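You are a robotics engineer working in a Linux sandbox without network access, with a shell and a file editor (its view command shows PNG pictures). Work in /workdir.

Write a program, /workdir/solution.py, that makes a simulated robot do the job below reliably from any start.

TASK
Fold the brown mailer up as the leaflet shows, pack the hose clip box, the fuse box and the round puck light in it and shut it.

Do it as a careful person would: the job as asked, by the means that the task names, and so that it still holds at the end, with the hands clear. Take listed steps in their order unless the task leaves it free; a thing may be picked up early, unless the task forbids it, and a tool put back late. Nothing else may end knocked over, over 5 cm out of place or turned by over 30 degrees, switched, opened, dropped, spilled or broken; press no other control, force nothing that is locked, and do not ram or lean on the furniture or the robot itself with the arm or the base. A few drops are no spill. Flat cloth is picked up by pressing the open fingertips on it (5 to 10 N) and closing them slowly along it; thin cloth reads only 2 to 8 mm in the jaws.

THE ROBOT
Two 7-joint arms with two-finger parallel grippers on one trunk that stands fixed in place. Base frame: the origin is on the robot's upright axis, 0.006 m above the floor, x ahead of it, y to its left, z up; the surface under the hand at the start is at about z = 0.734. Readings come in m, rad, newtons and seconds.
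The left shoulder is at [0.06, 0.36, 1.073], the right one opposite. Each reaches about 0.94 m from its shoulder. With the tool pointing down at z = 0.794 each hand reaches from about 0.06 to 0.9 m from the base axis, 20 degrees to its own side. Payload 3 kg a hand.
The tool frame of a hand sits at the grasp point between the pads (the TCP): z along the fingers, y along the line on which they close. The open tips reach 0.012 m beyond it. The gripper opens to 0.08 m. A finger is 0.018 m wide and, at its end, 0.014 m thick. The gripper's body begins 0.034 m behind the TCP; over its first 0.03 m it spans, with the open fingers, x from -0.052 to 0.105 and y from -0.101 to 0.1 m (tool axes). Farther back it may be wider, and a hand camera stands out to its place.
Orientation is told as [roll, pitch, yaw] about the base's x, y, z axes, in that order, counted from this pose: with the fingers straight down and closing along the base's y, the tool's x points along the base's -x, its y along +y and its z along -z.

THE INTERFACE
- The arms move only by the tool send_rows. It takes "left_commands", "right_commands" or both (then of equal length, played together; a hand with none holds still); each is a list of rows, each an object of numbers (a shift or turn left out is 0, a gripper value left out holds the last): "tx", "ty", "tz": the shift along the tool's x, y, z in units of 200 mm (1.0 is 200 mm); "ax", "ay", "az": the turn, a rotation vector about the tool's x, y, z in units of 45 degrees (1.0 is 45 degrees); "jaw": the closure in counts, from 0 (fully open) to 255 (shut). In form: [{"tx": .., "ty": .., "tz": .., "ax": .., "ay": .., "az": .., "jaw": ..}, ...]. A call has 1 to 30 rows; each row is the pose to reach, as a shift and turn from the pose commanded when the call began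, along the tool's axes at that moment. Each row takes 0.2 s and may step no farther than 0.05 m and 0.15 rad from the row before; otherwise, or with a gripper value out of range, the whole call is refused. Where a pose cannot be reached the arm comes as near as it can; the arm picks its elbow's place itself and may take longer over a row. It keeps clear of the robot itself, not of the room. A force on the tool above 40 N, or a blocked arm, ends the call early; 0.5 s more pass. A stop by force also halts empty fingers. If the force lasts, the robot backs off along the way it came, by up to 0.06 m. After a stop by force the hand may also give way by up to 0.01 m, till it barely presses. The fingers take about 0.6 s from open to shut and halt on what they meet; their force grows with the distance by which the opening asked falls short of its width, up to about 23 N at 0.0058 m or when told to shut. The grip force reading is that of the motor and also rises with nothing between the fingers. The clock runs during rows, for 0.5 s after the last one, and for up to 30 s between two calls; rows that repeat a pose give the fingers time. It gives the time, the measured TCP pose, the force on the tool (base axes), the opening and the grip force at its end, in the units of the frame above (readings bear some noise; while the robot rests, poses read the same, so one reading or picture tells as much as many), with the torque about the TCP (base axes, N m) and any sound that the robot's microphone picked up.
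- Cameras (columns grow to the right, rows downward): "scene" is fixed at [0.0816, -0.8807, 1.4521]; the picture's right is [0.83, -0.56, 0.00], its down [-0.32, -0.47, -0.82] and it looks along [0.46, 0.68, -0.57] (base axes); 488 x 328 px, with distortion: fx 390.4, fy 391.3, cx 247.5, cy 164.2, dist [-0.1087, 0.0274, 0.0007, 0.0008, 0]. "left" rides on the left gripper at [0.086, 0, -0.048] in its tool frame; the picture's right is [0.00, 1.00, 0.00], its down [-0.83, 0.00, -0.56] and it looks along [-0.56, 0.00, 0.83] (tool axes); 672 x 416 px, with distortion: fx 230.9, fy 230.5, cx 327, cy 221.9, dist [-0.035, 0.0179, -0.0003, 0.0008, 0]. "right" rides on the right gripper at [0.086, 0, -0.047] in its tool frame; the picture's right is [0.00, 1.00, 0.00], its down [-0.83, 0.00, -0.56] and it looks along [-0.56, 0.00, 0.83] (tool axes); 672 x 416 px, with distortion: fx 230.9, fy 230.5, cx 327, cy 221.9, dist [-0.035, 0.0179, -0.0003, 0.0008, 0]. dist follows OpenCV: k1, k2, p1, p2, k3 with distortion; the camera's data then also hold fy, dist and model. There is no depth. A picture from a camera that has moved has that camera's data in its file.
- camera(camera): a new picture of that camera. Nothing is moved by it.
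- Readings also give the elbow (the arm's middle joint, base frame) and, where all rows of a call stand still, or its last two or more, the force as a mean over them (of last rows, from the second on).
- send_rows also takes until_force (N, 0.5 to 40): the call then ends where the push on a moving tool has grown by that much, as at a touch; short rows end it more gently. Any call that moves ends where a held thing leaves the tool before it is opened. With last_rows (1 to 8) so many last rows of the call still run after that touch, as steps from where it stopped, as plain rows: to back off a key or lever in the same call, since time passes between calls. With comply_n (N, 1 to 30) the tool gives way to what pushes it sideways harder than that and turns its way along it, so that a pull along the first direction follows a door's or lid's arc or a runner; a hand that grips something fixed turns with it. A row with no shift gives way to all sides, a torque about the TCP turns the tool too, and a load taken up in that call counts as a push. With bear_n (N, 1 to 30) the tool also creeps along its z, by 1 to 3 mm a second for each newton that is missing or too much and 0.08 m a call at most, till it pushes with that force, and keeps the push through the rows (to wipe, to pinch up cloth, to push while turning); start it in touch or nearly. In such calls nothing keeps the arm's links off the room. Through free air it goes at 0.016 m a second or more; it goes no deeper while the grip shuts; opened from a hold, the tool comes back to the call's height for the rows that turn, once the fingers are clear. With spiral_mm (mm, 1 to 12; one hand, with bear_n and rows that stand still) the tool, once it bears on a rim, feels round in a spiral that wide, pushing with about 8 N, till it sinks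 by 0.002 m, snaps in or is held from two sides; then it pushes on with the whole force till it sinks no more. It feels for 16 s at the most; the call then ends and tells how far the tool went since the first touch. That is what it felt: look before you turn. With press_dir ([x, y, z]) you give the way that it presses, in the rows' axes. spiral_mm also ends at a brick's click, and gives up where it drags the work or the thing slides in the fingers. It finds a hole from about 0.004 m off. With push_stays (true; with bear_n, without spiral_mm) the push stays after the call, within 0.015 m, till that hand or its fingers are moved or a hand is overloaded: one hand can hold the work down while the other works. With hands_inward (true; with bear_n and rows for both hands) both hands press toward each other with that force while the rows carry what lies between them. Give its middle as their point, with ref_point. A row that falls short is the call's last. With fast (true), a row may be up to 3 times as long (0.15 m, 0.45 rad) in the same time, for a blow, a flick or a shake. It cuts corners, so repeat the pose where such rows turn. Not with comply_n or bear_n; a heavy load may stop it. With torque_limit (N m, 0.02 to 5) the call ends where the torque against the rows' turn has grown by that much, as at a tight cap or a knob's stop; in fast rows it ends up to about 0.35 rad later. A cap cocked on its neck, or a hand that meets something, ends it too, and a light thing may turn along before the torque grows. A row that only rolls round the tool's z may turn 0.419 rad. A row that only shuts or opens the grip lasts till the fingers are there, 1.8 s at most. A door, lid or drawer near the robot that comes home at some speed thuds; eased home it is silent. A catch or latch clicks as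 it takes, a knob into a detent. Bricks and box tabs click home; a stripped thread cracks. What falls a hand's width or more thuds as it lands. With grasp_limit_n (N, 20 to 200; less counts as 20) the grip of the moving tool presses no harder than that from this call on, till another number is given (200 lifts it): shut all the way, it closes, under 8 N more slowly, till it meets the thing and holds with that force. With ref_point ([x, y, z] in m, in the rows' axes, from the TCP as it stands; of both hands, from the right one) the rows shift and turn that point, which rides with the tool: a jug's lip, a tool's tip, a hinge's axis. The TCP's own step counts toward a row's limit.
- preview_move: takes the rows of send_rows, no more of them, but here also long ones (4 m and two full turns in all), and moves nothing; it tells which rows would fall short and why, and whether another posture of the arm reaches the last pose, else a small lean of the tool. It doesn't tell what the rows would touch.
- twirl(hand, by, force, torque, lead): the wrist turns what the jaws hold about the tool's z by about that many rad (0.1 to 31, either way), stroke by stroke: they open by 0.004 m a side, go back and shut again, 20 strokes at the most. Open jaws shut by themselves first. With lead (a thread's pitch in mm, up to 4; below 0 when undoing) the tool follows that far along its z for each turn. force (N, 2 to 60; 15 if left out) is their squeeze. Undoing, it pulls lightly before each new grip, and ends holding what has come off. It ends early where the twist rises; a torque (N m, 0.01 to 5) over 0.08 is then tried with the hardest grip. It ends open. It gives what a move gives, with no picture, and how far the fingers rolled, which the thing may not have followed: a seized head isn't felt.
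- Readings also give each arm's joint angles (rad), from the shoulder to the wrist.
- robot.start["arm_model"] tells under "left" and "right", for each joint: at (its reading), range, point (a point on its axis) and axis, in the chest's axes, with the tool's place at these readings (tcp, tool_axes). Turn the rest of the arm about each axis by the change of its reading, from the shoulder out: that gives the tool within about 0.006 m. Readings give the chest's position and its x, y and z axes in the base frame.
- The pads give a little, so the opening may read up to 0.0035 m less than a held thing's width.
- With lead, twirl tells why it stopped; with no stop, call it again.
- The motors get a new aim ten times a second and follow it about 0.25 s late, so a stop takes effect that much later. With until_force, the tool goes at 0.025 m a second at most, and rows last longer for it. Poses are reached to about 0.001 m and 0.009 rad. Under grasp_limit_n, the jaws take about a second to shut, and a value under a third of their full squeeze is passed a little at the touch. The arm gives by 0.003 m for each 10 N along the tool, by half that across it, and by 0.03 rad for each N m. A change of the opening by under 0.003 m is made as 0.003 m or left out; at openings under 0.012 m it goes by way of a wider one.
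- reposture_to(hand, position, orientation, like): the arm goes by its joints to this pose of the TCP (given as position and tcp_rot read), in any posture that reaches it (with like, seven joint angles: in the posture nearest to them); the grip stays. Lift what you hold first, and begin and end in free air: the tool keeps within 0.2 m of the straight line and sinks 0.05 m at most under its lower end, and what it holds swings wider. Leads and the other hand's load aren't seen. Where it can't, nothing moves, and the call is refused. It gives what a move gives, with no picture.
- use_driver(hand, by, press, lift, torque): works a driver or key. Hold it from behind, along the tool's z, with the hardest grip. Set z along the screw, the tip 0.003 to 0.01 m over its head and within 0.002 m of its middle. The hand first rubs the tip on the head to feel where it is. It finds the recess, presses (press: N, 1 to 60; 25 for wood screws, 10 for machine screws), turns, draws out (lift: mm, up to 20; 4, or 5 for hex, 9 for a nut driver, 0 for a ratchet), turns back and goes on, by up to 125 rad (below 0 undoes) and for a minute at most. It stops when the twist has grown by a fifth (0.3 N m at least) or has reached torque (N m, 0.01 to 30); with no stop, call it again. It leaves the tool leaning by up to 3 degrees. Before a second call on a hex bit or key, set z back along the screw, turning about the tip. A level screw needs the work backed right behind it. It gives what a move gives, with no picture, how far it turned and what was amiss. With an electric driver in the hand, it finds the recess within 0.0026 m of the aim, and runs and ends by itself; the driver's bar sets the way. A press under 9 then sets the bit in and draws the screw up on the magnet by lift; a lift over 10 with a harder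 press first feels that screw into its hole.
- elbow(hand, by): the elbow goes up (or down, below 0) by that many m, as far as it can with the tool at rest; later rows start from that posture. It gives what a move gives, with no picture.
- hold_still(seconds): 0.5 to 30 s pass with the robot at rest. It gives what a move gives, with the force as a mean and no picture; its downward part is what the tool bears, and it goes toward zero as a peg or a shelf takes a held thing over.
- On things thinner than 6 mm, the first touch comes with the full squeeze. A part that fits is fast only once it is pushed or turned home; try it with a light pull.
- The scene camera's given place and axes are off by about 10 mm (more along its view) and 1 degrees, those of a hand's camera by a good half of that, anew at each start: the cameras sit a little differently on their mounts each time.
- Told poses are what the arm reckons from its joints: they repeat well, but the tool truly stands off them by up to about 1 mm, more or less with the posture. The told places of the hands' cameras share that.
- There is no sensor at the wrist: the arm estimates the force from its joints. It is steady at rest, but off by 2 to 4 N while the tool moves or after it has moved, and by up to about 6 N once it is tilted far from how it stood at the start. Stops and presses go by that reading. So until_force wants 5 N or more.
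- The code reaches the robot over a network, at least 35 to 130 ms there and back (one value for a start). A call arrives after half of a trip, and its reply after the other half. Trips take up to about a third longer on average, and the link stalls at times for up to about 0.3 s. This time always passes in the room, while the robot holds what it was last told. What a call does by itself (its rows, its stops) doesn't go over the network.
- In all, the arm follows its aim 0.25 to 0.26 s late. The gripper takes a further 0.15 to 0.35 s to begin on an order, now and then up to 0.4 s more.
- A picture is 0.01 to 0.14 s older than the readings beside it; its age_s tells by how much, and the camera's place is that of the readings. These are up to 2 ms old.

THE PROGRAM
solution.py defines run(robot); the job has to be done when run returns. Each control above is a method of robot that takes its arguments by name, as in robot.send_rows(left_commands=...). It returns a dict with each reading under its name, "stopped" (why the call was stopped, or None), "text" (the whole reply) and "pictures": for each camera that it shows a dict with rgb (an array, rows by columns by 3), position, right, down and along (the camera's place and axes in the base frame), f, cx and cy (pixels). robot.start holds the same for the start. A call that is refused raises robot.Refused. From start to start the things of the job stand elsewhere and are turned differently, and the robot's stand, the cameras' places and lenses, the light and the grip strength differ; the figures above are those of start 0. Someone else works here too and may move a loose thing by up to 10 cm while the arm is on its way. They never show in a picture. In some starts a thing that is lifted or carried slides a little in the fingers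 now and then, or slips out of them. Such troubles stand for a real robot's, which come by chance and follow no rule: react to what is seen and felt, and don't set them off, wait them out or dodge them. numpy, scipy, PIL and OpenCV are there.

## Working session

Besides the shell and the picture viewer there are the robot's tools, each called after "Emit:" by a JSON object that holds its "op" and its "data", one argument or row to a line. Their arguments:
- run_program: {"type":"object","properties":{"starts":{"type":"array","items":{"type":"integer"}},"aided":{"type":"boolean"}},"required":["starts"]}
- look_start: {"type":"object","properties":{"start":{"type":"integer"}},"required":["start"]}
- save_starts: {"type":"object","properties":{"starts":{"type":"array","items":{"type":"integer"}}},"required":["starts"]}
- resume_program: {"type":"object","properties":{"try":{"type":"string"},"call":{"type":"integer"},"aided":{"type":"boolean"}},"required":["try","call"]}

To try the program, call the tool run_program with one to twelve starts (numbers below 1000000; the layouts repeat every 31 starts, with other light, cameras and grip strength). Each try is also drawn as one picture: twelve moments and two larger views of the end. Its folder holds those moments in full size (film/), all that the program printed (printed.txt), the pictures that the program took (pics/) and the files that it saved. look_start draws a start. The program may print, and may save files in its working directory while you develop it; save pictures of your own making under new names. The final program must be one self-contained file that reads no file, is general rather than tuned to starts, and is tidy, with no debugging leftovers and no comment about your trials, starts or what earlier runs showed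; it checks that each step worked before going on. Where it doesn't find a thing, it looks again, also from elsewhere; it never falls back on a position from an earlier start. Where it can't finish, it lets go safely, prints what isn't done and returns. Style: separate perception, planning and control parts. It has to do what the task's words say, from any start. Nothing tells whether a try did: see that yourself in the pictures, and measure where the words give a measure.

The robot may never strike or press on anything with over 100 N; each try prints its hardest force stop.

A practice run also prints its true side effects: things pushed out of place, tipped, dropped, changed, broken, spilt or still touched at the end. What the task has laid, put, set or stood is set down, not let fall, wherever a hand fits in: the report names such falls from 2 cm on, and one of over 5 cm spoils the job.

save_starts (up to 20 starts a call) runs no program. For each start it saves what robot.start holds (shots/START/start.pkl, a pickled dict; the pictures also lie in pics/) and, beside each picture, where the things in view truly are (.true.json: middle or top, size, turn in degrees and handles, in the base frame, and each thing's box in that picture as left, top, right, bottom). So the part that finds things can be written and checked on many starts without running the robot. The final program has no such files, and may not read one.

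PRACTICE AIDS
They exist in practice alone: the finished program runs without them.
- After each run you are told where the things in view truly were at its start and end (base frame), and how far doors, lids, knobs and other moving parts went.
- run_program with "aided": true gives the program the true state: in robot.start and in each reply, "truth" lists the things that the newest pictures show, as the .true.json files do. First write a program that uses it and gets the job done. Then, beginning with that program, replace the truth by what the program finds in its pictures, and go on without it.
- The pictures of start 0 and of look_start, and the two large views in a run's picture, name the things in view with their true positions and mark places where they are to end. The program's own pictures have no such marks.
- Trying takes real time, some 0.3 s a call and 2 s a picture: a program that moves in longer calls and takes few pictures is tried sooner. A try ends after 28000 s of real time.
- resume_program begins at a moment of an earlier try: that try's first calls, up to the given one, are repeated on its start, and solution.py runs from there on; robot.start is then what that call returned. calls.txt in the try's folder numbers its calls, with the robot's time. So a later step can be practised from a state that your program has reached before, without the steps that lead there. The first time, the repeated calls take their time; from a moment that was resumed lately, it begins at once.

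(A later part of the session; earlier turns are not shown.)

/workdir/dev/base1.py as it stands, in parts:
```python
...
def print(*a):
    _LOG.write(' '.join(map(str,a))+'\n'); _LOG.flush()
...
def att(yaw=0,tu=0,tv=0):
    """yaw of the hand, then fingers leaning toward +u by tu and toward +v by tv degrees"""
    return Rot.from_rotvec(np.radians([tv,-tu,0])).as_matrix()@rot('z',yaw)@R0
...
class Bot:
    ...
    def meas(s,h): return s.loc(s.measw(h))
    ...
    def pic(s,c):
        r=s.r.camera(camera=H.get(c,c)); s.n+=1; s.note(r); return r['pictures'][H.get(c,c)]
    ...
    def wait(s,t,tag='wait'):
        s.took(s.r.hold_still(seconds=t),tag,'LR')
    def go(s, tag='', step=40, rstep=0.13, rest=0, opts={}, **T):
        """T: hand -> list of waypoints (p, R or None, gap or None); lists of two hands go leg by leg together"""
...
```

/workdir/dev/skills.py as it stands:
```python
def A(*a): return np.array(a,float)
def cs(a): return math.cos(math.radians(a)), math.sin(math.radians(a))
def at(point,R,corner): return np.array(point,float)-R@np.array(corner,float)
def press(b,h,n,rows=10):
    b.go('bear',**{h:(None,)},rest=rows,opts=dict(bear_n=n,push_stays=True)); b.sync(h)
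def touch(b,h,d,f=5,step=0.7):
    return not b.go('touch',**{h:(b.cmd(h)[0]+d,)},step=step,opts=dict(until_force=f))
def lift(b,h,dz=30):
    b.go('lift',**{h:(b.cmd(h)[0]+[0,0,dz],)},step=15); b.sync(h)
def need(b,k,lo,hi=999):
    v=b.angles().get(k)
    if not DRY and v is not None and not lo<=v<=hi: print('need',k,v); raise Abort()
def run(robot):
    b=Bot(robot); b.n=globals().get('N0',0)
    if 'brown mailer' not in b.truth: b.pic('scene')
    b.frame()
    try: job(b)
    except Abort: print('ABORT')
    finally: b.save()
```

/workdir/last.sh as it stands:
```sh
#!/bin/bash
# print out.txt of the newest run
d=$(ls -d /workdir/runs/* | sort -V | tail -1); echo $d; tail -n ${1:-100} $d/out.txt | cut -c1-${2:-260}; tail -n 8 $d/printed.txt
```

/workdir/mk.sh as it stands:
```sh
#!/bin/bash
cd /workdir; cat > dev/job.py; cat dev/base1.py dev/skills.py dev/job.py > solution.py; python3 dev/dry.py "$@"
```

```bash
cd /workdir && cat dev/model.py dev/dry.py dev/ortho.py dev/mont.py
```

```text
"""offline geometry: Franka arms, hands, mailer; mm"""
import numpy as np, math, cv2
from scipy.spatial.transform import Rotation as Rot
from scipy.spatial import ConvexHull
R0=np.diag([-1.,1,-1])
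def rot(ax,d): return Rot.from_euler(ax,d,degrees=True).as_matrix()
def att(yaw=0,tu=0,tv=0): return Rot.from_rotvec(np.radians([tv,-tu,0])).as_matrix()@rot('z',yaw)@R0
DH=[(0,333,0),(0,0,-90),(0,316,90),(82.5,0,90),(-82.5,384,-90),(0,0,90),(88,0,90)]
def std(h,q):
    s=-1 if h=='L' else 1
    return np.array([s*q[0],q[1],s*q[2],-q[3],s*q[4],q[5]+math.pi/2*0+OFF6,s*q[6]])
OFF6=0
def frames(h,q):
    s=-1 if h=='L' else 1
    th=[s*q[0],q[1],s*q[2],-q[3],s*q[4],math.pi-q[5],s*q[6]]
    T=np.eye(4); T[:3,3]=[60,360 if h=='L' else -360,740]; out=[]
    for (a,d,al),t in zip(DH,th):
        ca,sa=math.cos(math.radians(al)),math.sin(math.radians(al)); c,s_=math.cos(t),math.sin(t)
        T=T@np.array([[c,-s_,0,a],[s_*ca,c*ca,-sa,-d*sa],[s_*sa,c*sa,ca,d*ca],[0,0,0,1]]); out.append(T)
    E=np.diag([-1.,-1,1,1]); E[2,3]=207; out.append(T@E)
    return out
LIM=np.array([[-2.86234,2.86234],[-1.72788,1.72788],[-2.86234,2.86234],[0.10472,3.03687],[-2.86234,2.86234],[-0.57596,3.12414],[-3.64774,2.07694]])
QH=np.array([0.5,0.2,0,2.2,0,0.7,0.])
def ik(h,p,R,q0=None,q3=0.):
    best=None
    for q7 in ([0,-1.6,-3,1.5] if q0 is None else [None]):
        q=QH.copy() if q0 is None else np.array(q0,float)
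        if q7 is not None: q[6]=q7
        for it in range(80):
            F=frames(h,q); T=F[-1]
            e=np.r_[(p-T[:3,3])/300,Rot.from_matrix(R@T[:3,:3].T).as_rotvec()]
            J=np.array([np.r_[np.cross(f[:3,2],T[:3,3]-f[:3,3])/300,f[:3,2]] for f in F[:7]]).T*np.array([1,1,1,-1,1,-1,1])*(np.array([-1,1,-1,1,-1,1,-1]) if h=='L' else 1)
            J=np.vstack([J,[0,0,.05,0,0,0,0]]); e2=np.r_[e,.05*(q3-q[2])]
            dq=np.linalg.solve(J.T@J+1e-4*np.eye(7),J.T@e2); dq*=min(1,.4/np.abs(dq).max())
            q=np.clip(q+dq,LIM[:,0],LIM[:,1])
            if np.abs(dq).max()<1e-5: break
        err=np.linalg.norm(e)
        if best is None or err<best[1]-1e-4: best=(q,err)
    return best
CAPS=[('l3',2,(0,0,-220),(0,0,-70),60),('l4',3,(0,0,-60),(0,0,60),60),('l5a',4,(0,0,-310),(0,0,-210),58),('l5b',4,(0,80,-200),(0,80,-40),32),
      ('l56',4,(0,-10,0),(0,80,0),50),('l7',6,(0,0,-45),(0,0,70),46),('bump',7,(0,-30,-125),(0,-62,-125),28)]
def caps(h,q):
    F=frames(h,q); return [(n,(F[i]@[*a,1])[:3],(F[i]@[*b,1])[:3],r) for n,i,a,b,r in CAPS]
def box(x,y,z): return np.array([[a,b,c] for a in x for b in y for c in z],float)
def hand(p,R,gap):
    g=gap/2; P={}
    for s,n in ((1,'+'),(-1,'-')):
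        P['tip'+n]=box((-9,9),(s*g,s*(g+14)),(-6,12))
        P['fin'+n]=np.vstack([box((-9,9),(s*(g+4),s*(g+14)),(-6,)),box((-10.5,10.5),(s*g,s*(g+26)),(-34,))])
    P['body']=np.vstack([box((-17,17),(-97,97),(-34,)),box((-22,22),(-102,102),(-42,-98)),box((-31,31),(-35,35),(-70,-104))])
    P['block']=box((-54,-26),(-11,11),(-40,-90)); P['cam']=box((73,106),(-13,13),(-44,-84))
    P['stalk']=np.vstack([box((28,),(-8,8),(-84,-100)),box((78,),(-8,8),(-62,-76))])
    P['l7']=np.array([[45*math.cos(a),45*math.sin(a),z] for a in np.arange(12)*math.pi/6 for z in (-102,-290)])
    P['bump']=box((-28,28),(-88,-30),(-104,-150))
    return {k:v@R.T+p for k,v in P.items()}
def mirror(P): return [(u,-v) for u,v in P]
def rect(u0,u1,v0,v1): return [(u0,v0),(u1,v0),(u1,v1),(u0,v1)]
PAN={'base':(None,None,None,rect(-64,64,-103.4,103.4)),
 'F':('base',(-64,0),(0,1),rect(-131.5,-64,-101,101)),'B':('base',(64,0),(0,-1),rect(64,132,-101,101)),
 'lid':('B',(132,0),(0,-1),rect(132,256.7,-93,93)),
 'tuck':('lid',(256.7,0),(0,-1),[(256.7,88),(300,88),(313,82),(319,68),(319,-68),(313,-82),(300,-88),(256.7,-88)])}
ear=[(66,100),(66,158),(70,162),(114,162),(127,136),(130,100)]
for S,s in (('L',1),('R',-1)):
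    m=(lambda P:P) if s>0 else mirror
    PAN[S+'fe']=('F',(0,s*100),(s,0),m([(-u,v) for u,v in ear])); PAN[S+'be']=('B',(0,s*100),(s,0),m(ear))
    PAN[S+'o']=('base',(0,s*103.4),(s,0),m(rect(-64,64,103.4,171.3))); PAN[S+'t']=(S+'o',(0,s*171.3),(s,0),m(rect(-60,60,171.3,178)))
    PAN[S+'i']=(S+'t',(0,s*178),(s,0),m([(-60,178),(60,178),(57,245),(-57,245)]))
    PAN[S+'w']=('lid',(0,s*92),(s,0),m([(135,92),(137,104),(146,121),(162,136),(188,152),(230,152),(251,92)]))
def panelT(ang):
    T={}
    for n,(par,piv,ax,_) in PAN.items():
        if par is None: T[n]=(np.eye(3),np.array([0,0,1.5])); continue
        R=Rot.from_rotvec(np.r_[ax,0]*math.radians(ang.get(n,0))).as_matrix(); pv=np.r_[piv,0.]
        Rp,tp=T[par]; T[n]=(Rp@R,tp+Rp@(pv-R@pv))
    return T
def mailer(ang):
    return {n:np.array([[u,v,z] for u,v in PAN[n][3] for z in (-1.5,1.5)])@R.T+t for n,(R,t) in panelT(ang).items()}
from scipy.optimize import nnls
def dist(A,B):
    """distance between convex hulls"""
    D=(A[:,None]-B[None]).reshape(-1,3); w=1e4
    x,_=nnls(np.vstack([D.T,np.full(len(D),w)]),np.r_[0,0,0,w],maxiter=2000); return np.linalg.norm(D.T@x)
def near(A,B,lim=8,skip=lambda a,b:False):
    out=[]
    for a,P in A.items():
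        for b,Q in B.items():
            if skip(a,b) or (P.min(0)-Q.max(0)).max()>lim or (Q.min(0)-P.max(0)).max()>lim: continue
            d=dist(P,Q)
            if d<lim: out.append((a,b,round(d)))
    return out
def armgap(qL,qR):
    o=[(dist(np.array([a,b]),np.array([c,d]))-r-s,n,m) for n,a,b,r in caps('L',qL) for m,c,d,s in caps('R',qR)]
    for h,q,g,qq in (('L',qL,'R',qR),('R',qR,'L',qL)):
        T=frames(h,q)[-1]; Hd=hand(T[:3,3],T[:3,:3],0)
        for k in ('body','cam','block'):
            o+=[(dist(Hd[k],np.array([c,d]))-s,h+k,m) for m,c,d,s in caps(g,qq)]
    return sorted(o)
def draw(bodies,views=((180,20),(270,15),(180,89.9)),centre=(0,0,80),scale=0.8,size=(520,420),label=''):
    ims=[]
    for az,el in views:
        d=np.array([math.cos(math.radians(az))*math.cos(math.radians(el)),math.sin(math.radians(az))*math.cos(math.radians(el)),math.sin(math.radians(el))])
        r=np.cross([0,0,1],d); r/=np.linalg.norm(r); u=np.cross(d,r)
        im=np.full((size[1],size[0],3),235,np.uint8); zb=np.full(im.shape[:2],-1e9); Y,X=np.mgrid[:size[1],:size[0]]
        for P,col in bodies:
            Q=(P-centre)@np.array([r,-u,d]).T*scale+[size[0]/2,size[1]/2,0]; hull=ConvexHull(Q)
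            for s,e in zip(hull.simplices,hull.equations):
                if e[2]<1e-2: continue
                m=np.zeros(zb.shape,np.uint8); cv2.fillConvexPoly(m,np.round(Q[s,:2]).astype(np.int32),1); m=m>0
                z=np.clip(-(e[0]*X[m]+e[1]*Y[m]+e[3])/e[2],Q[s,2].min(),Q[s,2].max()); k=z>zb[m]
                yy,xx=Y[m][k],X[m][k]; zb[yy,xx]=z[k]; im[yy,xx]=np.array(col)*(0.6+0.4*(e[:3]@[-.35,-.6,.72]))
        ed=np.abs(cv2.Laplacian(np.maximum(zb,-999),cv2.CV_64F))>3; im[ed]//=2
        ims.append(im)
    cv2.putText(ims[0],label,(5,15),0,0.5,(0,0,0))
    return np.hstack(ims)
def scene(ang,hands):
    B=[(P,(90,160,210) if n[1:] not in ('fe','be','w') else (70,190,230)) for n,P in mailer(ang).items()]
    for h,x in hands.items(): B+=[(P,(220,170,150) if h=='L' else (150,210,150)) for P in hand(*x).values()]
    return B
"""kinematic dry run of solution.py: python3 dev/dry.py START | RUNDIR CALL"""
import sys,json,pickle,os,importlib.util
sys.path.insert(0,'/workdir/dev')
from model import *
N={'L':'left','R':'right'}
class Mock:
    class Refused(Exception): pass
    def __init__(s,start):
        s.start=start; s.truth=start['truth']; s.t=0; s.n=0
        s.q={h:np.array(start[N[h]+'_joint angles']) for h in 'LR'}
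        s.P={h:(np.array(start[N[h]+'_position'])*1000,Rot.from_euler('xyz',start[N[h]+'_tcp_rot']).as_matrix()@R0) for h in 'LR'}
        s.g={h:start[N[h]+'_finger_gap']*1000 for h in 'LR'}
        s.zt=[t for t in s.truth if t['name']=='brown mailer'][0]['foot_top_z'][0]*1000
    def reply(s,stop=None):
        r={'stopped':stop,'text':'','t':s.t,'truth':s.truth,'pictures':{}}
        for h in 'LR':
            n=N[h]; r[n+'_position']=list(s.P[h][0]/1000); r[n+'_tcp_rot']=list(Rot.from_matrix(s.P[h][1]@R0).as_euler('xyz'))
            r[n+'_wrist_force']=[0,0,0]; r[n+'_moment']=[0,0,0]; r[n+'_finger_gap']=s.g[h]/1000; r[n+'_joint angles']=list(s.q[h]); r[n+'_grasp_force']=0
        return r
    def low(s,h): return min((P[:,2].min()-s.zt,k) for k,P in hand(*s.P[h],s.g[h]).items())
    def send_rows(s,**kw):
        s.n+=1; rows={h:kw[N[h]+'_commands'] for h in 'LR' if N[h]+'_commands' in kw}; P0=dict(s.P); W={}; stop=None
        def warn(k,v,txt):
            if k not in W or v<W[k][0]: W[k]=(v,txt)
        n=len(next(iter(rows.values()))); lastchk=None
        for i in range(n):
            for h,rr in rows.items():
                r=rr[i]; p,R=P0[h]
                s.P[h]=(p+R@np.array([r.get(k,0) for k in ('tx','ty','tz')])*200,R@Rot.from_rotvec(np.array([r.get(k,0) for k in ('ax','ay','az')])*math.pi/4).as_matrix())
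                if 'jaw' in r: s.g[h]=80*(1-r['jaw']/255)
                lo=s.low(h)
                if 'until_force' in kw and lo[0]<0: stop='touch'; s.P[h]=(s.P[h][0]-[0,0,lo[0]],s.P[h][1])
                elif lo[0]<(-1.5 if lo[1][:3]=='tip' else 3): warn('table'+h,lo[0],f'{h}{lo[1]} z={lo[0]:.0f}')
            s.t+=0.2
            key=np.r_[[np.r_[s.P[h][0],200*s.P[h][1].ravel()] for h in 'LR']]
            if lastchk is None or np.abs(key-lastchk).max()>8 or i==n-1 or stop:
                lastchk=key
                for h in rows:
                    s.q[h],e=ik(h,*s.P[h],s.q[h],s.q[h][2]*0.9)
                    m=np.minimum(s.q[h]-LIM[:,0],LIM[:,1]-s.q[h])
                    if e>0.004: warn('ik'+h,-e,f'{h} IK err {e:.3f} row {i} q={s.q[h].round(2).tolist()}')
                    elif m.min()<0.08: warn('lim'+h,m.min(),f'{h} near limit j{m.argmin()+1}')
                g=armgap(s.q['L'],s.q['R'])[0]
                if g[0]<25: warn('arm',g[0],f'arms {g[0]:.0f} {g[1]}-{g[2]} row {i}')
                for a,b,d in near(hand(*s.P['L'],s.g['L']),hand(*s.P['R'],s.g['R']),12): warn('hand',d,f'hands {d} L{a}-R{b} row {i}')
            if stop: break
        f=sys._getframe(1); tag=f.f_locals.get('tag','')
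        while f.f_back and f.f_code.co_name in ('go','play','move','_send','send','touch','press','lift'): f=f.f_back
        if W: print(f'call {s.n} {f.f_code.co_name}:{tag}:','; '.join(v[1] for v in W.values()))
        return s.reply(stop)
    def hold_still(s,seconds): s.n+=1; s.t+=seconds; return s.reply()
    def camera(s,camera): s.n+=1; return {'truth':s.truth,'pictures':{camera:None}}
    def reposture_to(s,hand,position,orientation,like=None):
        s.n+=1; h=hand[0].upper(); s.P[h]=(np.array(position)*1000,Rot.from_euler('xyz',orientation).as_matrix()@R0); s.q[h],e=ik(h,*s.P[h],like,like[2])
        if e>0.004: print('reposture IK err',e)
        return s.reply()
if __name__=='__main__':
    if len(sys.argv)==2:
        st=pickle.load(open(f'/workdir/shots/{sys.argv[1]}/start.pkl','rb')); st['truth']=json.load(open(f'/workdir/shots/{sys.argv[1]}/pics/000_scene.true.json'))['things']
    else:
        import glob
        L=pickle.load(open(glob.glob(f'/workdir/runs/{sys.argv[1]}*')[0]+'/log.pkl','rb'))[2]; st=[r for r in L if r['n']<=int(sys.argv[2])][-1]
    os.makedirs('/tmp/dry',exist_ok=True); os.chdir('/tmp/dry')
    sp=importlib.util.spec_from_file_location('sol','/workdir/solution.py'); m=importlib.util.module_from_spec(sp); sp.loader.exec_module(m)
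    m.DRY=True; R=Mock(st); m.run(R); print('dry: calls',R.n,'time',round(R.t))
import pickle,numpy as np,cv2
def proj(c,P):
    d=P-c['position']; x=d@c['right']/(d@c['along']); y=d@c['down']/(d@c['along'])
    k1,k2,p1,p2,k3=c['dist']; r2=x*x+y*y; k=1+k1*r2+k2*r2*r2+k3*r2**3
    return np.stack([c['cx']+c['f']*(x*k+2*p1*x*y+p2*(r2+2*x*x)),c['cy']+c['fy']*(y*k+p1*(r2+2*y*y)+2*p2*x*y)],-1)
if __name__=='__main__':
    S=pickle.load(open('runs/003_start0/shots.pkl','rb'))
    print(S['b0']['truth'][:3])
    res=0.00033
    u=np.arange(0.335,-0.145,-res); v=np.arange(0.26,-0.03,-res)
    U,V=np.meshgrid(u,v,indexing='ij'); P=np.stack([U+0.3783,V+0.0098,0*U+0.7368],-1)
    out=np.zeros(U.shape+(3,),np.uint8); best=np.full(U.shape,9.)
    for n in ['b0','b1','b2']:
        c=S[n]['pictures']['left']; q=proj(c,P).astype(np.float32)
        im=cv2.remap(c['rgb'],q[...,0],q[...,1],cv2.INTER_CUBIC)
        d=np.linalg.norm(P[...,:2]-c['position'][:2]+[0.02,0],axis=-1); m=d<best; out[m]=im[m]; best[m]=d[m]
    for a in range(-140,335,10):
        r=int((0.335-a/1000)/res); cv2.line(out,(0,r),(12,r),(255,255,255)); cv2.putText(out,str(a),(12,r+4),0,0.35,(255,255,255))
        for b in range(-20,260,10):
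            c=int((0.26-b/1000)/res); out[r-1:r+1,c-1:c+1]=(0,0,255)
    for b in range(-20,260,10):
        c=int((0.26-b/1000)/res); cv2.putText(out,str(b),(c-8,10),0,0.3,(255,255,255))
    cv2.imwrite('pics/a.png',out[...,::-1])
import sys
from PIL import Image
def mont(out,files,cols=2,scale=1.0,rot=0):
    ims=[Image.open(f).convert('RGB') for f in files]
    ims=[i.rotate(rot,expand=True) for i in ims]
    ims=[i.resize((int(i.width*scale),int(i.height*scale)),Image.LANCZOS) for i in ims]
    w=max(i.width for i in ims);h=max(i.height for i in ims)
    W=Image.new('RGB',(w*cols,h*((len(ims)+cols-1)//cols)))
    for k,i in enumerate(ims): W.paste(i,((k%cols)*w,(k//cols)*h))
    W.save(out)
if __name__=='__main__':
    mont(sys.argv[1],sys.argv[5:],int(sys.argv[2]),float(sys.argv[3]),int(sys.argv[4]))
```

View /workdir/start0/pics/000_scene.png

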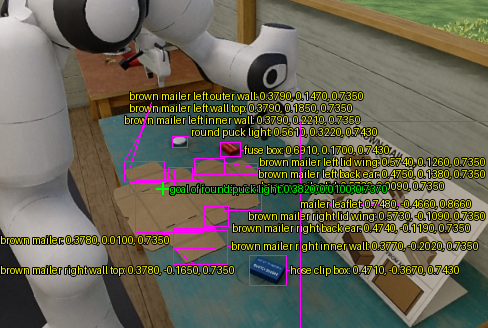

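```bash
cd /workdir && ./last.sh 40 && ls runs/011_start13 runs/011_start13/* pics && cat shots/13/pics/000_scene.true.json | head -c 5000
```

```text
/workdir/runs/011_start13
[1] pre L(-190 60 150.2) F(-1 1 0) g80.0 R(60 -150 199.7) F(1 0 -0) g80.0 |M 0 0 2 y0 t0| 
[2] pre L(-195 -10 17.9) F(-1 1 0) g80.0 R(45 -54 21.3) F(1 1 -1) g80.0 |M 0 0 2 y0 t0| 
[4] bear R(43 -55 17.1) F(1 -1 19) g80.0 |M 0 0 2 y0 t0| 
[5] touch L(-195 -10 12.3) F(-0 1 1) g80.0 |M 0 0 2 y0 t0|  stopped in row 13 (left hand): TOUCH
[6] in L(-187 -10 12.5) F(-5 2 1) g79.6 |M 0 0 2 y0 t0| 
[7] in L(-183 -10 12.5) F(-12 4 2) g78.8 |M 3 -0 2 y0 t0| 
[8] arc1 L(-183 -10 12.8) F(-11 3 0) g78.8 |M 3 -0 2 y0 t0| 
[9] arc2 L(-183 -10 14.0) F(-10 3 -1) g79.2 |M 3 -0 2 y0 t0| F=1
[10] arc3 L(-183 -10 14.0) F(-10 4 -1) g79.2 |M 3 -0 2 y0 t0| F=1
[11] arc4 L(-183 -10 15.2) F(-10 4 -1) g79.2 |M 3 -0 2 y0 t0| F=2
[12] arc5 L(-183 -10 16.1) F(-10 4 -2) g79.2 |M 3 -0 2 y0 t0| F=3
[13] arc6 L(-183 -10 17.3) F(-10 3 -2) g79.2 |M 3 -0 2 y0 t0| F=4
[14] arc7 L(-183 -10 18.5) F(-10 3 -2) g79.2 |M 3 -0 2 y0 t0| F=5
[15] arc8 L(-183 -10 19.4) F(-11 3 -2) g79.2 |M 3 -0 2 y0 t0| F=6
[16] arc10 L(-182 -10 21.6) F(-10 3 -2) g79.2 |M 3 -0 2 y0 t0| F=7
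[17] arc12 L(-182 -10 23.4) F(-10 2 -2) g79.2 |M 3 -0 2 y0 t0| F=8
[18] arc15 L(-182 -10 26.9) F(-10 4 -3) g79.2 |M 3 -0 3 y0 t1| F=9
[19] arc20 L(-181 -10 31.7) F(-12 2 -3) g78.8 |M 3 -0 3 y0 t1| B=1 F=12
need F 12.2
ABORT
runs/011_start13/calls.txt
runs/011_start13/film.png
runs/011_start13/log.pkl
runs/011_start13/out.txt
runs/011_start13/printed.txt
runs/011_start13/solution.py

pics:
a.png
b.png
sheet0.png
sheet1.png

runs/011_start13:
calls.txt
film
film.png
log.pkl
out.txt
pics
printed.txt
solution.py

runs/011_start13/film:
00_0s.png
01_7s.png
02_7s.png
03_7s.png
04_13s.png
05_13s.png
06_19s.png
07_19s.png
08_24s.png
09_31s.png
10_31s.png
11_31s.png

runs/011_start13/pics:
000_left.json
000_left.png
000_right.json
000_right.png
000_scene.json
000_scene.png
004_scene.json
004_scene.png
{"time_s": 0.0, "things": [{"name": "brown mailer", "centre": [0.492, -0.014, 0.737], "size": [0.206, 0.128, 0.003], "yaw": -86.0, "tilt": 0, "foot_top_z": [0.735, 0.738], "box": [114, 169, 198, 226]}, {"name": "hose clip box", "centre": [0.46, -0.398, 0.745], "size": [0.075, 0.046, 0.019], "yaw": -21.0, "tilt": 0, "foot_top_z": [0.735, 0.754], "box": [248, 249, 283, 282]}, {"name": "brown mailer inside", "top": [0.496, -0.014, 0.738], "size": [0.162, 0.101], "yaw": -86.0}, {"name": "fuse box", "centre": [0.667, 0.331, 0.744], "size": [0.068, 0.042, 0.018], "yaw": 136.0, "tilt": 0, "foot_top_z": [0.735, 0.753]}, {"name": "round puck light", "centre": [0.771, 0.165, 0.744], "size": [0.056, 0.056, 0.018], "yaw": 132.0, "tilt": 0, "foot_top_z": [0.735, 0.753], "box": [162, 116, 175, 126]}, {"name": "brown mailer left inner wall", "centre": [0.475, 0.197, 0.737], "handles": [[0.473, 0.223, 0.737]], "moves": "turns", "axis": [1.0, 0.08, 0.0], "pivot": [0.478, 0.163, 0.737], "now": 0.0, "shut_open":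 [90.0, 0.0], "box": [81, 155, 123, 187]}, {"name": "brown mailer left back ear", "centre": [0.578, 0.122, 0.737], "handles": [[0.572, 0.145, 0.737]], "moves": "turns", "axis": [1.0, 0.08, 0.0], "pivot": [0.582, 0.093, 0.737], "now": 0.0, "shut_open": [90.0, 0.0], "box": [130, 152, 156, 169]}, {"name": "brown mailer left wall top", "centre": [0.478, 0.16, 0.737], "moves": "turns", "axis": [1.0, 0.08, 0.0], "pivot": [0.478, 0.157, 0.737], "now": 0.0, "shut_open": [90.0, 0.0], "box": [96, 161, 124, 188]}, {"name": "brown mailer left lid wing", "centre": [0.677, 0.118, 0.737], "handles": [[0.688, 0.145, 0.737]], "moves": "turns", "axis": [1.0, 0.08, 0.0], "pivot": [0.677, 0.093, 0.737], "now": 0.0, "shut_open": [90.0, 0.0], "box": [153, 131, 178, 156]}, {"name": "brown mailer left outer wall", "centre": [0.481, 0.123, 0.737], "moves": "turns", "axis": [1.0, 0.08, 0.0], "pivot": [0.484, 0.089, 0.737], "now": 0.0, "shut_open": [90.0, 0.0], "box": [97, 161, 141, 198]}, {"name": "brown mailer right inner wall", "centre": [0.508, -0.225, 0.737], "handles": [[0.51, -0.251, 0.737]], "moves": "turns", "axis": [-1.0, -0.08, 0.0], "pivot": [0.506, -0.192, 0.737], "now": 0.0, "shut_open": [90.0, 0.0], "box": [196, 202, 240, 244]}, {"name": "brown mailer right wall top", "centre": [0.505, -0.188, 0.737], "moves": "turns", "axis": [-1.0, -0.08, 0.0], "pivot": [0.505, -0.185, 0.737], "now": 0.0, "shut_open": [90.0, 0.0], "box": [195, 202, 220, 235]}, {"name": "brown mailer right outer wall", "centre": [0.502, -0.151, 0.737], "moves": "turns", "axis": [-1.0, -0.08, 0.0], "pivot": [0.5, -0.117, 0.737], "now": 0.0, "shut_open": [90.0, 0.0], "box": [173, 192, 219, 235]}, {"name": "brown mailer right front ear", "centre": [0.405, -0.15, 0.737], "handles": [[0.411, -0.173, 0.737]], "moves": "turns",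 "axis": [-1.0, -0.08, 0.0], "pivot": [0.401, -0.121, 0.737], "now": -0.0, "shut_open": [90.0, 0.0], "box": [158, 226, 189, 248]}, {"name": "brown mailer right back ear", "centre": [0.598, -0.135, 0.737], "handles": [[0.596, -0.158, 0.737]], "moves": "turns", "axis": [-1.0, -0.08, 0.0], "pivot": [0.598, -0.106, 0.737], "now": 0.0, "shut_open": [90.0, 0.0], "box": [198, 177, 224, 198]}, {"name": "brown mailer left front ear", "centre": [0.385, 0.107, 0.737], "handles": [[0.387, 0.13, 0.737]], "moves": "turns", "axis": [1.0, 0.08, 0.0], "pivot": [0.385, 0.078, 0.737], "now": -0.0, "shut_open": [90.0, 0.0], "box": [89, 192, 115, 214]}]}
```

```bash
cd /workdir && ./mk.sh 13 <<'E'
def job(b):
    Rh=att(180,-20); Rp=att(-90); c=(0,54*np.sign(Rp[0,1]),12)
    b.go('pre',L=([-190,60,150],Rp,80),R=([60,-150,200],att(90),80))
    b.go('pre',L=[([-195,-10,120],),([-195,-10,18],)],R=[([25,-55,120],Rh),([25,-55,21],)])
    b.pic('scene')
    press(b,'R',20)
    touch(b,'L',[0,0,-10])
    z0=b.meas('L')[0][2]-12
    def P(a,r,v=-10,dz=0): return (at([-64-r*cs(a)[0],v,z0+r*cs(a)[1]+dz],Rp,c),)
    b.go('in',L=P(0,67.5),step=2)
    b.go('in',L=P(0,61.5),step=1)
    b.go('arc',L=[P(a,61.5+a/25) for a in (1,2,3,4,5,6,7,8,10,12,15,20)],step=1)
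    for a in (25,30,37,45): b.go('arc%d'%a,L=[P(a,61.5+a/25)],step=1); need(b,'F',a-15)
    b.go('rel',L=P(40,80),step=5)
    v=70
    b.go('re',L=[P(8,80,v),P(15,67,v,-15)])
    b.go('push',L=[P(a,67,v,-15) for a in range(20,61,5)],step=6)
    b.go('rel',L=[P(a,70,v,-15) for a in range(55,14,-10)])
    b.go('push',L=[P(a,67,v,-15) for a in range(20,91,5)],step=6)
    b.go('rel',L=[P(a,70,v,-15) for a in range(85,24,-10)])
    b.wait(20)
    b.go('push',L=[P(a,67,v,-15) for a in range(30,91,5)],step=6)
    b.wait(20)
    b.go('rel',L=[P(a,70,v,-15) for a in range(85,24,-10)])
    for top in (105,120):
        b.go('push',L=[P(a,67,v,-15) for a in range(30,top+1,5)],step=6)
        b.go('rel',L=[P(a,70,v,-15) for a in range(top-5,24,-10)])
    b.pic('scene')
    b.wait(30)
E
```

```text
call 26 job:push: arms 13 l7-l56 row 18; hands 11 Lbody-Rbody row 18
call 27 job:rel: arms 16 l7-l56 row 0
dry: calls 29 time 119
```

Emit:
{"op": "run_program", "data": {
  "starts": [13],
  "aided": true
}}

```text
start 13: the program ran to its end; ended at 106 s after 27 calls; force stops 1, the hardest at 40 N; side effects: parcel is still touched; parcel right side is still touched; picture: runs/012_start13/film.png
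truly, at the start (base frame, m): brown mailer middle [0.492, -0.014, 0.737], turned -86.0 degrees; hose clip box middle [0.46, -0.398, 0.745], turned -21.0 degrees; brown mailer inside top [0.496, -0.014, 0.738], turned -86.0 degrees; fuse box middle [0.667, 0.331, 0.744], turned 136.0 degrees; round puck light middle [0.771, 0.165, 0.744], turned 132.0 degrees; brown mailer left inner wall middle [0.475, 0.197, 0.737], turned to 0.0 degrees (shut 90.0, open 0.0); brown mailer left back ear middle [0.578, 0.122, 0.737], turned to 0.0 degrees (shut 90.0, open 0.0); brown mailer left wall top middle [0.478, 0.16, 0.737], turned to 0.0 degrees (shut 90.0, open 0.0); brown mailer left lid wing middle [0.677, 0.118, 0.737], turned to 0.0 degrees (shut 90.0, open 0.0); brown mailer left outer wall middle [0.481, 0.123, 0.737], turned to 0.0 degrees (shut 90.0, open 0.0); brown mailer right inner wall middle [0.508, -0.225, 0.737], turned to 0.0 degrees (shut 90.0, open 0.0); brown mailer right wall top middle [0.505, -0.188, 0.737], turned to 0.0 degrees (shut 90.0, open 0.0); brown mailer right outer wall middle [0.502, -0.151, 0.737], turned to 0.0 degrees (shut 90.0, open 0.0); brown mailer right front ear middle [0.405, -0.15, 0.737], turned to -0.0 degrees (shut 90.0, open 0.0); brown mailer right back ear middle [0.598, -0.135, 0.737], turned to 0.0 degrees (shut 90.0, open 0.0); brown mailer left front ear middle [0.385, 0.107, 0.737], turned to -0.0 degrees (shut 90.0, open 0.0)
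truly, at the end (base frame, m): brown mailer middle [0.495, -0.013, 0.737], turned -86.0 degrees; hose clip box middle [0.46, -0.398, 0.745], turned -21.0 degrees; brown mailer inside top [0.499, -0.013, 0.738], turned -86.0 degrees; fuse box middle [0.667, 0.331, 0.744], turned 136.0 degrees; round puck light middle [0.771, 0.165, 0.744], turned 132.0 degrees; brown mailer right outer wall middle [0.504, -0.151, 0.737], turned to -0.0 degrees (shut 90.0, open 0.0); brown mailer back wall middle [0.593, -0.006, 0.737], turned to -0.0 degrees (shut 90.0, open 0.0); brown mailer right back ear middle [0.6, -0.135, 0.737], turned to 0.0 degrees (shut 90.0, open 0.0); brown mailer front wall middle [0.416, -0.019, 0.767], turned to 64.3 degrees (shut 90.0, open 0.0); brown mailer left front ear middle [0.407, 0.109, 0.766], turned to 0.0 degrees (shut 90.0, open 0.0); brown mailer right wall top middle [0.507, -0.188, 0.737], turned to 0.0 degrees (shut 90.0, open 0.0); brown mailer right front ear middle [0.426, -0.147, 0.766], turned to 0.0 degrees (shut 90.0, open 0.0); brown mailer right inner wall middle [0.51, -0.224, 0.737], turned to 0.0 degrees (shut 90.0, open 0.0); brown mailer lid middle [0.689, 0.0, 0.737], turned to 0.0 degrees (shut 90.0, open 0.0); brown mailer right lid wing middle [0.698, -0.117, 0.737], turned to 0.0 degrees (shut 90.0, open 0.0); brown mailer left outer wall middle [0.485, 0.124, 0.737], turned to 0.0 degrees (shut 90.0, open 0.0)
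truly, parts that move: brown mailer left inner wall turns from 90 (shut) to 0 (open) degrees: 0 at the start, 0 to 0 on the way, -0 at the end; brown mailer left back ear turns from 90 (shut) to 0 (open) degrees: 0 at the start, 0 to 0 on the way, 0 at the end; brown mailer left wall top turns from 90 (shut) to 0 (open) degrees: 0 at the start, 0 to 0 on the way, -0 at the end; brown mailer left lid wing turns from 90 (shut) to 0 (open) degrees: 0 at the start, 0 to 0 on the way, 0 at the end; brown mailer left outer wall turns from 90 (shut) to 0 (open) degrees: 0 at the start, 0 to 0 on the way, 0 at the end; brown mailer right inner wall turns from 90 (shut) to 0 (open) degrees: 0 at the start, 0 to 0 on the way, 0 at the end; brown mailer right wall top turns from 90 (shut) to 0 (open) degrees: 0 at the start, 0 to 0 on the way, 0 at the end; brown mailer right outer wall turns from 90 (shut) to 0 (open) degrees: 0 at the start, 0 to 0 on the way, -0 at the end
```

```bash
cd /workdir && ./last.sh 40
```

```text
/workdir/runs/012_start13
[1] pre L(-190 60 150.2) F(-1 1 0) g80.0 R(60 -150 199.7) F(1 0 -0) g80.0 |M 0 0 2 y0 t0| 
[2] pre L(-195 -10 18.6) F(-1 1 0) g80.0 R(25 -55 20.8) F(1 1 -1) g80.0 |M 0 0 2 y0 t0| 
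[4] bear R(24 -55 16.9) F(1 -3 18) g80.0 |M 0 0 2 y0 t0| 
[5] touch L(-195 -10 12.4) F(-1 2 1) g80.0 |M 0 0 2 y0 t0|  stopped in row 11 (left hand): TOUCH
[6] in L(-187 -10 12.7) F(-5 2 1) g79.6 |M 0 0 2 y0 t0| 
[7] in L(-184 -10 12.5) F(-13 4 4) g78.8 |M 2 -0 2 y1 t0| 
[8] arc L(-181 -10 30.1) F(-11 2 -4) g78.8 |M 2 -0 2 y0 t0| F=14
[9] arc L(-180 -9 31.5) F(-12 3 -4) g78.8 |M 2 -0 2 y0 t0| F=16
[10] arc25 L(-179 -9 36.9) F(-10 2 -3) g78.8 |M 3 -0 2 y0 t0| F=21
[11] arc30 L(-176 -9 42.3) F(-12 4 -2) g78.8 |M 3 -0 2 y0 t0| F=26
[12] arc37 L(-173 -9 49.3) F(-12 4 -0) g78.8 |M 3 -0 2 y0 t0| F=32
[13] arc45 L(-166 -9 57.4) F(-13 5 2) g78.8 |M 3 -0 2 y0 t0| F=41
[14] rel L(-180 -10 63.5) F(0 1 -0) g80.0 |M 3 -0 2 y0 t0| F=16
[15] re L(-183 70 14.2) F(-4 0 1) g80.0 |M 3 -0 2 y0 t0| F=15
[16] push L(-153 70 55.2) F(-9 3 2) g79.2 |M 3 1 2 y0 t0| F=57
[17] rel L(-185 70 15.0) F(-2 1 0) g80.0 |M 3 1 2 y0 t0| F=26
[18] push L(-118 70 65.3) F(-6 -1 1) g79.6 |M 3 1 2 y0 t0| F=89
[19] rel L(-181 70 26.6) F(-0 1 0) g80.0 |M 3 1 2 y0 t0| F=43
[20] wait L(-181 70 26.6) F(-0 1 0) g80.0 R(25 -55 17.1) F(5 -1 19) g80.0 |M 3 1 2 y0 t0| F=43
[21] push L(-118 70 64.3) F(-6 0 1) g79.6 |M 3 1 2 y0 t0| F=90
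[22] wait L(-118 70 64.3) F(-6 0 1) g79.6 R(25 -55 17.1) F(5 -1 19) g80.0 |M 3 1 2 y0 t0| F=90
[23] rel L(-181 70 26.7) F(-1 1 2) g80.0 |M 3 1 2 y0 t0| F=52
[24] push L(-101 70 62.1) F(-6 1 2) g79.6 |M 3 1 2 y0 t0| F=109
[25] rel L(-178 70 32.4) F(1 0 1) g80.0 |M 3 1 2 y0 t0| F=56
[26] push L(-85 70 54.0) F(-7 1 1) g79.6 |M 3 1 2 y0 t0| F=129
[27] rel L(-180 70 29.2) F(1 0 2) g80.0 |M 3 1 2 y0 t0| F=64 stopped in row 10 (left hand): the force on the tool passed its limit at 40 N (the readings are from after the stop); the commanded pose is now the measured one
ABORT
```

```bash
cd /workdir && python3 -c "
import pickle,numpy as np
O,Q,L=pickle.load(open('runs/012_start13/log.pkl','rb'))
for r in L[12:]: print(r['n'],r['tag'],r['t'],r['left_elbow'],r['left_joint angles'],r['left_wrist_force'],r['left_moment'],r['right_wrist_force'])
print(L[-1]['text'])
"
```

```text
14 rel 34.0 [0.1948, 0.23, 1.3412] [0.625, 0.363, 0.321, 2.47, -0.344, 0.346, -0.248] [0.2, 1.2, -0.2] [0.02, -0.11, 0.06] [5.5, -1.2, 18.8]
15 re 35.4 [0.211, 0.227, 1.3299] [0.668, 0.412, 0.134, 2.635, -0.513, 0.112, -0.197] [-3.7, 0.1, 0.8] [0.02, -0.31, 0.18] [5.1, -1.4, 19.6]
16 push 37.8 [0.199, 0.2609, 1.3521] [0.475, 0.298, 0.3, 2.63, -0.384, 0.243, -0.365] [-8.8, 2.4, 1.7] [-0.1, -0.5, 0.05] [5.7, -0.9, 18.9]
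17 rel 39.4 [0.21, 0.227, 1.3309] [0.668, 0.408, 0.136, 2.639, -0.524, 0.113, -0.185] [-1.8, 0.5, 0.2] [-0.13, -0.33, -0.11] [5.7, -0.4, 18.7]
18 push 43.2 [0.2051, 0.27, 1.3511] [0.398, 0.302, 0.328, 2.573, -0.353, 0.295, -0.452] [-5.9, -1.1, 0.7] [-0.17, -0.66, 0.04] [5.5, -0.5, 19.1]
19 rel 45.4 [0.207, 0.238, 1.338] [0.611, 0.372, 0.188, 2.646, -0.506, 0.147, -0.211] [-0.4, 0.8, 0.1] [0.06, 0.06, 0.0] [5.4, -0.4, 19.3]
20 wait 66.0 [0.207, 0.238, 1.338] [0.611, 0.372, 0.19, 2.646, -0.504, 0.147, -0.213] [-0.5, 0.6, 0.2] [0.08, 0.04, -0.01] [5.1, -0.3, 19.2]
21 push 69.4 [0.2068, 0.27, 1.351] [0.389, 0.307, 0.333, 2.569, -0.358, 0.297, -0.447] [-6.3, 0.0, 1.3] [0.0, -0.57, 0.09] [5.1, -0.4, 19.2]
22 wait 90.0 [0.2068, 0.27, 1.351] [0.391, 0.307, 0.333, 2.569, -0.358, 0.297, -0.445] [-5.8, -0.3, 0.9] [0.02, -0.55, 0.1] [5.1, -0.4, 19.1]
23 rel 92.0 [0.2081, 0.239, 1.338] [0.606, 0.372, 0.194, 2.646, -0.515, 0.148, -0.204] [-0.6, 1.1, 1.6] [-0.11, -0.11, 0.12] [4.5, -0.4, 20.0]
24 push 96.0 [0.2162, 0.272, 1.3459] [0.363, 0.335, 0.333, 2.531, -0.367, 0.312, -0.471] [-5.7, 0.9, 1.9] [-0.17, -0.36, 0.11] [4.6, -0.7, 20.1]
25 rel 98.2 [0.2061, 0.2439, 1.3411] [0.572, 0.356, 0.223, 2.649, -0.506, 0.166, -0.218] [0.9, 0.5, 1.1] [-0.05, 0.01, 0.16] [4.6, -0.2, 19.8]
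26 push 102.7 [0.229, 0.271, 1.337] [0.349, 0.38, 0.321, 2.487, -0.384, 0.319, -0.485] [-7.4, 0.3, 0.8] [-0.07, -0.23, 0.0] [5.0, -0.4, 19.0]
27 rel 105.7 [0.2079, 0.2422, 1.339] [0.581, 0.365, 0.213, 2.648, -0.525, 0.157, -0.199] [0.9, 0.4, 1.7] [-0.07, 0.0, 0.07] [1.5, 0.6, 0.6]
t: 105.7
left_position: [0.3071, 0.0434, 0.7642]
left_tcp_rot: [0.002, 0.002, -1.5]
left_wrist_force: [0.9, 0.4, 1.7]
left_moment: [-0.07, 0.0, 0.07]
left_finger_gap: 0.08
left_grasp_force: 0.0
left_joint angles: [0.581, 0.365, 0.213, 2.648, -0.525, 0.157, -0.199]
left_elbow: [0.2079, 0.2422, 1.339]
right_position: [0.5206, -0.0667, 0.7524]
right_tcp_rot: [0.0, -0.333, -3.077]
right_wrist_force: [1.5, 0.6, 0.6]
right_moment: [-0.16, 0.31, -0.03]
right_finger_gap: 0.08
right_grasp_force: 0.0
right_joint angles: [0.188, 0.714, 0.346, 1.951, -0.12, 0.82, -2.621]
right_elbow: [0.3161, -0.2828, 1.261]
left joints allow a turn about the tool's z of: [4.014, -3.491]
chest position: [0.0002, 0.0001, 1.073]
chest axes: [[1.0, 0.0, -0.0001], [0.0, 1.0, 0.0], [0.0001, 0.0, 1.0]]
stops so far: 1, the hardest at 40 N
stopped in row 10 (left hand): the force on the tool passed its limit at 40 N (the readings are from after the stop); the commanded pose is now the measured one
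```

View /workdir/runs/012_start13/film.png

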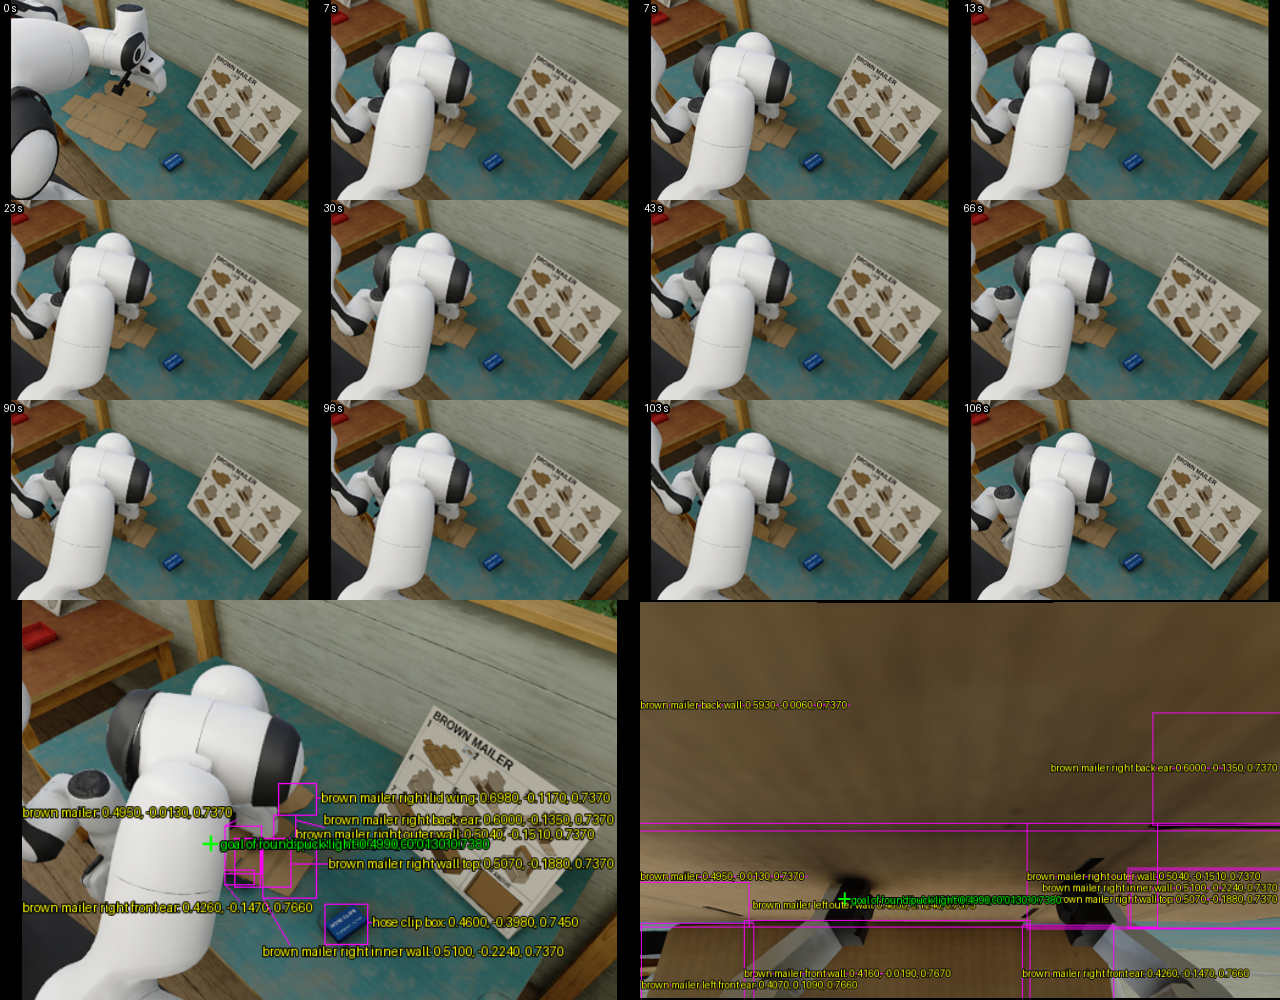

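```bash
cd /workdir
./mk.sh 012 19 <<'E'
N0=19
def job(b):
    Rp=att(-90); c=(0,54*np.sign(Rp[0,1]),12); z0=0.4; v=70
    def P(a,r,v=70,dz=0): return (at([-64-r*cs(a)[0],v,z0+r*cs(a)[1]+dz],Rp,c),)
    def rel(): b.go('rel',L=([-190,70,65],))
    for t in (5,15,30,60,120):
        b.go('push',L=([-121,70,65],),step=10)
        while t>0: b.wait(min(t,30)); t-=30
        rel()
    b.wait(30); b.wait(30)
    b.go('push',L=[([-121,70,65],),([-105,70,62],)],step=10)
    lift(b,'R',100); b.go('away',R=([130,-150,200],att(120)))
    for a in (115,130,140,150,160,165,170,175):
        b.go('flat',L=P(a,50,70,3),step=5)
    b.go('up',L=([-70,70,130],),step=10)
    b.wait(30)
E
```

```text
dry: calls 34 time 339
```

Emit:
{"op": "resume_program", "data": {
  "try": "012_start13",
  "call": 19,
  "aided": true
}}

```text
start 13: the program ran to its end; ended at 362 s after 23 calls; force stops 0; side effects: parcel front is still touched; picture: runs/013_start13/film.png
truly, at the start (base frame, m): brown mailer middle [0.492, -0.014, 0.737], turned -86.0 degrees; hose clip box middle [0.46, -0.398, 0.745], turned -21.0 degrees; brown mailer inside top [0.496, -0.014, 0.738], turned -86.0 degrees; fuse box middle [0.667, 0.331, 0.744], turned 136.0 degrees; round puck light middle [0.771, 0.165, 0.744], turned 132.0 degrees; brown mailer left inner wall middle [0.475, 0.197, 0.737], turned to 0.0 degrees (shut 90.0, open 0.0); brown mailer left back ear middle [0.578, 0.122, 0.737], turned to 0.0 degrees (shut 90.0, open 0.0); brown mailer left wall top middle [0.478, 0.16, 0.737], turned to 0.0 degrees (shut 90.0, open 0.0); brown mailer left lid wing middle [0.677, 0.118, 0.737], turned to 0.0 degrees (shut 90.0, open 0.0); brown mailer left outer wall middle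 [0.481, 0.123, 0.737], turned to 0.0 degrees (shut 90.0, open 0.0); brown mailer right inner wall middle [0.508, -0.225, 0.737], turned to 0.0 degrees (shut 90.0, open 0.0); brown mailer right wall top middle [0.505, -0.188, 0.737], turned to 0.0 degrees (shut 90.0, open 0.0); brown mailer right outer wall middle [0.502, -0.151, 0.737], turned to 0.0 degrees (shut 90.0, open 0.0); brown mailer right front ear middle [0.405, -0.15, 0.737], turned to -0.0 degrees (shut 90.0, open 0.0); brown mailer right back ear middle [0.598, -0.135, 0.737], turned to 0.0 degrees (shut 90.0, open 0.0); brown mailer left front ear middle [0.385, 0.107, 0.737], turned to -0.0 degrees (shut 90.0, open 0.0)
truly, at the end (base frame, m): brown mailer middle [0.541, -0.014, 0.737], turned -90.0 degrees; hose clip box middle [0.46, -0.398, 0.745], turned -21.0 degrees; brown mailer inside top [0.545, -0.014, 0.738], turned -90.0 degrees; fuse box middle [0.667, 0.331, 0.744], turned 136.0 degrees; round puck light middle [0.771, 0.165, 0.744], turned 132.0 degrees; brown mailer front wall middle [0.46, -0.013, 0.766], turned to 58.2 degrees (shut 90.0, open 0.0); brown mailer left front ear middle [0.461, 0.116, 0.765], turned to -0.0 degrees (shut 90.0, open 0.0); brown mailer right front ear middle [0.459, -0.142, 0.765], turned to 0.0 degrees (shut 90.0, open 0.0); brown mailer right outer wall middle [0.54, -0.151, 0.737], turned to -0.0 degrees (shut 90.0, open 0.0); brown mailer right wall top middle [0.54, -0.189, 0.737], turned to 0.0 degrees (shut 90.0, open 0.0); brown mailer back wall middle [0.64, -0.014, 0.737], turned to -0.0 degrees (shut 90.0, open 0.0); brown mailer right back ear middle [0.637, -0.143, 0.737], turned to 0.0 degrees (shut 90.0, open 0.0); brown mailer left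 outer wall middle [0.543, 0.124, 0.737], turned to 0.0 degrees (shut 90.0, open 0.0); brown mailer right inner wall middle [0.54, -0.225, 0.737], turned to -0.0 degrees (shut 90.0, open 0.0); brown mailer left wall top middle [0.543, 0.161, 0.737], turned to 0.0 degrees (shut 90.0, open 0.0); brown mailer left inner wall middle [0.543, 0.198, 0.737], turned to 0.0 degrees (shut 90.0, open 0.0)
truly, parts that move: brown mailer left inner wall turns from 90 (shut) to 0 (open) degrees: 0 at the start, 0 to 0 on the way, 0 at the end; brown mailer left back ear turns from 90 (shut) to 0 (open) degrees: 0 at the start, 0 to 0 on the way, 0 at the end; brown mailer left wall top turns from 90 (shut) to 0 (open) degrees: 0 at the start, 0 to 0 on the way, 0 at the end; brown mailer left lid wing turns from 90 (shut) to 0 (open) degrees: 0 at the start, 0 to 0 on the way, 0 at the end; brown mailer left outer wall turns from 90 (shut) to 0 (open) degrees: 0 at the start, 0 to 0 on the way, 0 at the end; brown mailer right inner wall turns from 90 (shut) to 0 (open) degrees: 0 at the start, 0 to 0 on the way, -0 at the end; brown mailer right wall top turns from 90 (shut) to 0 (open) degrees: 0 at the start, 0 to 0 on the way, 0 at the end; brown mailer right outer wall turns from 90 (shut) to 0 (open) degrees: 0 at the start, 0 to 0 on the way, -0 at the end
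```

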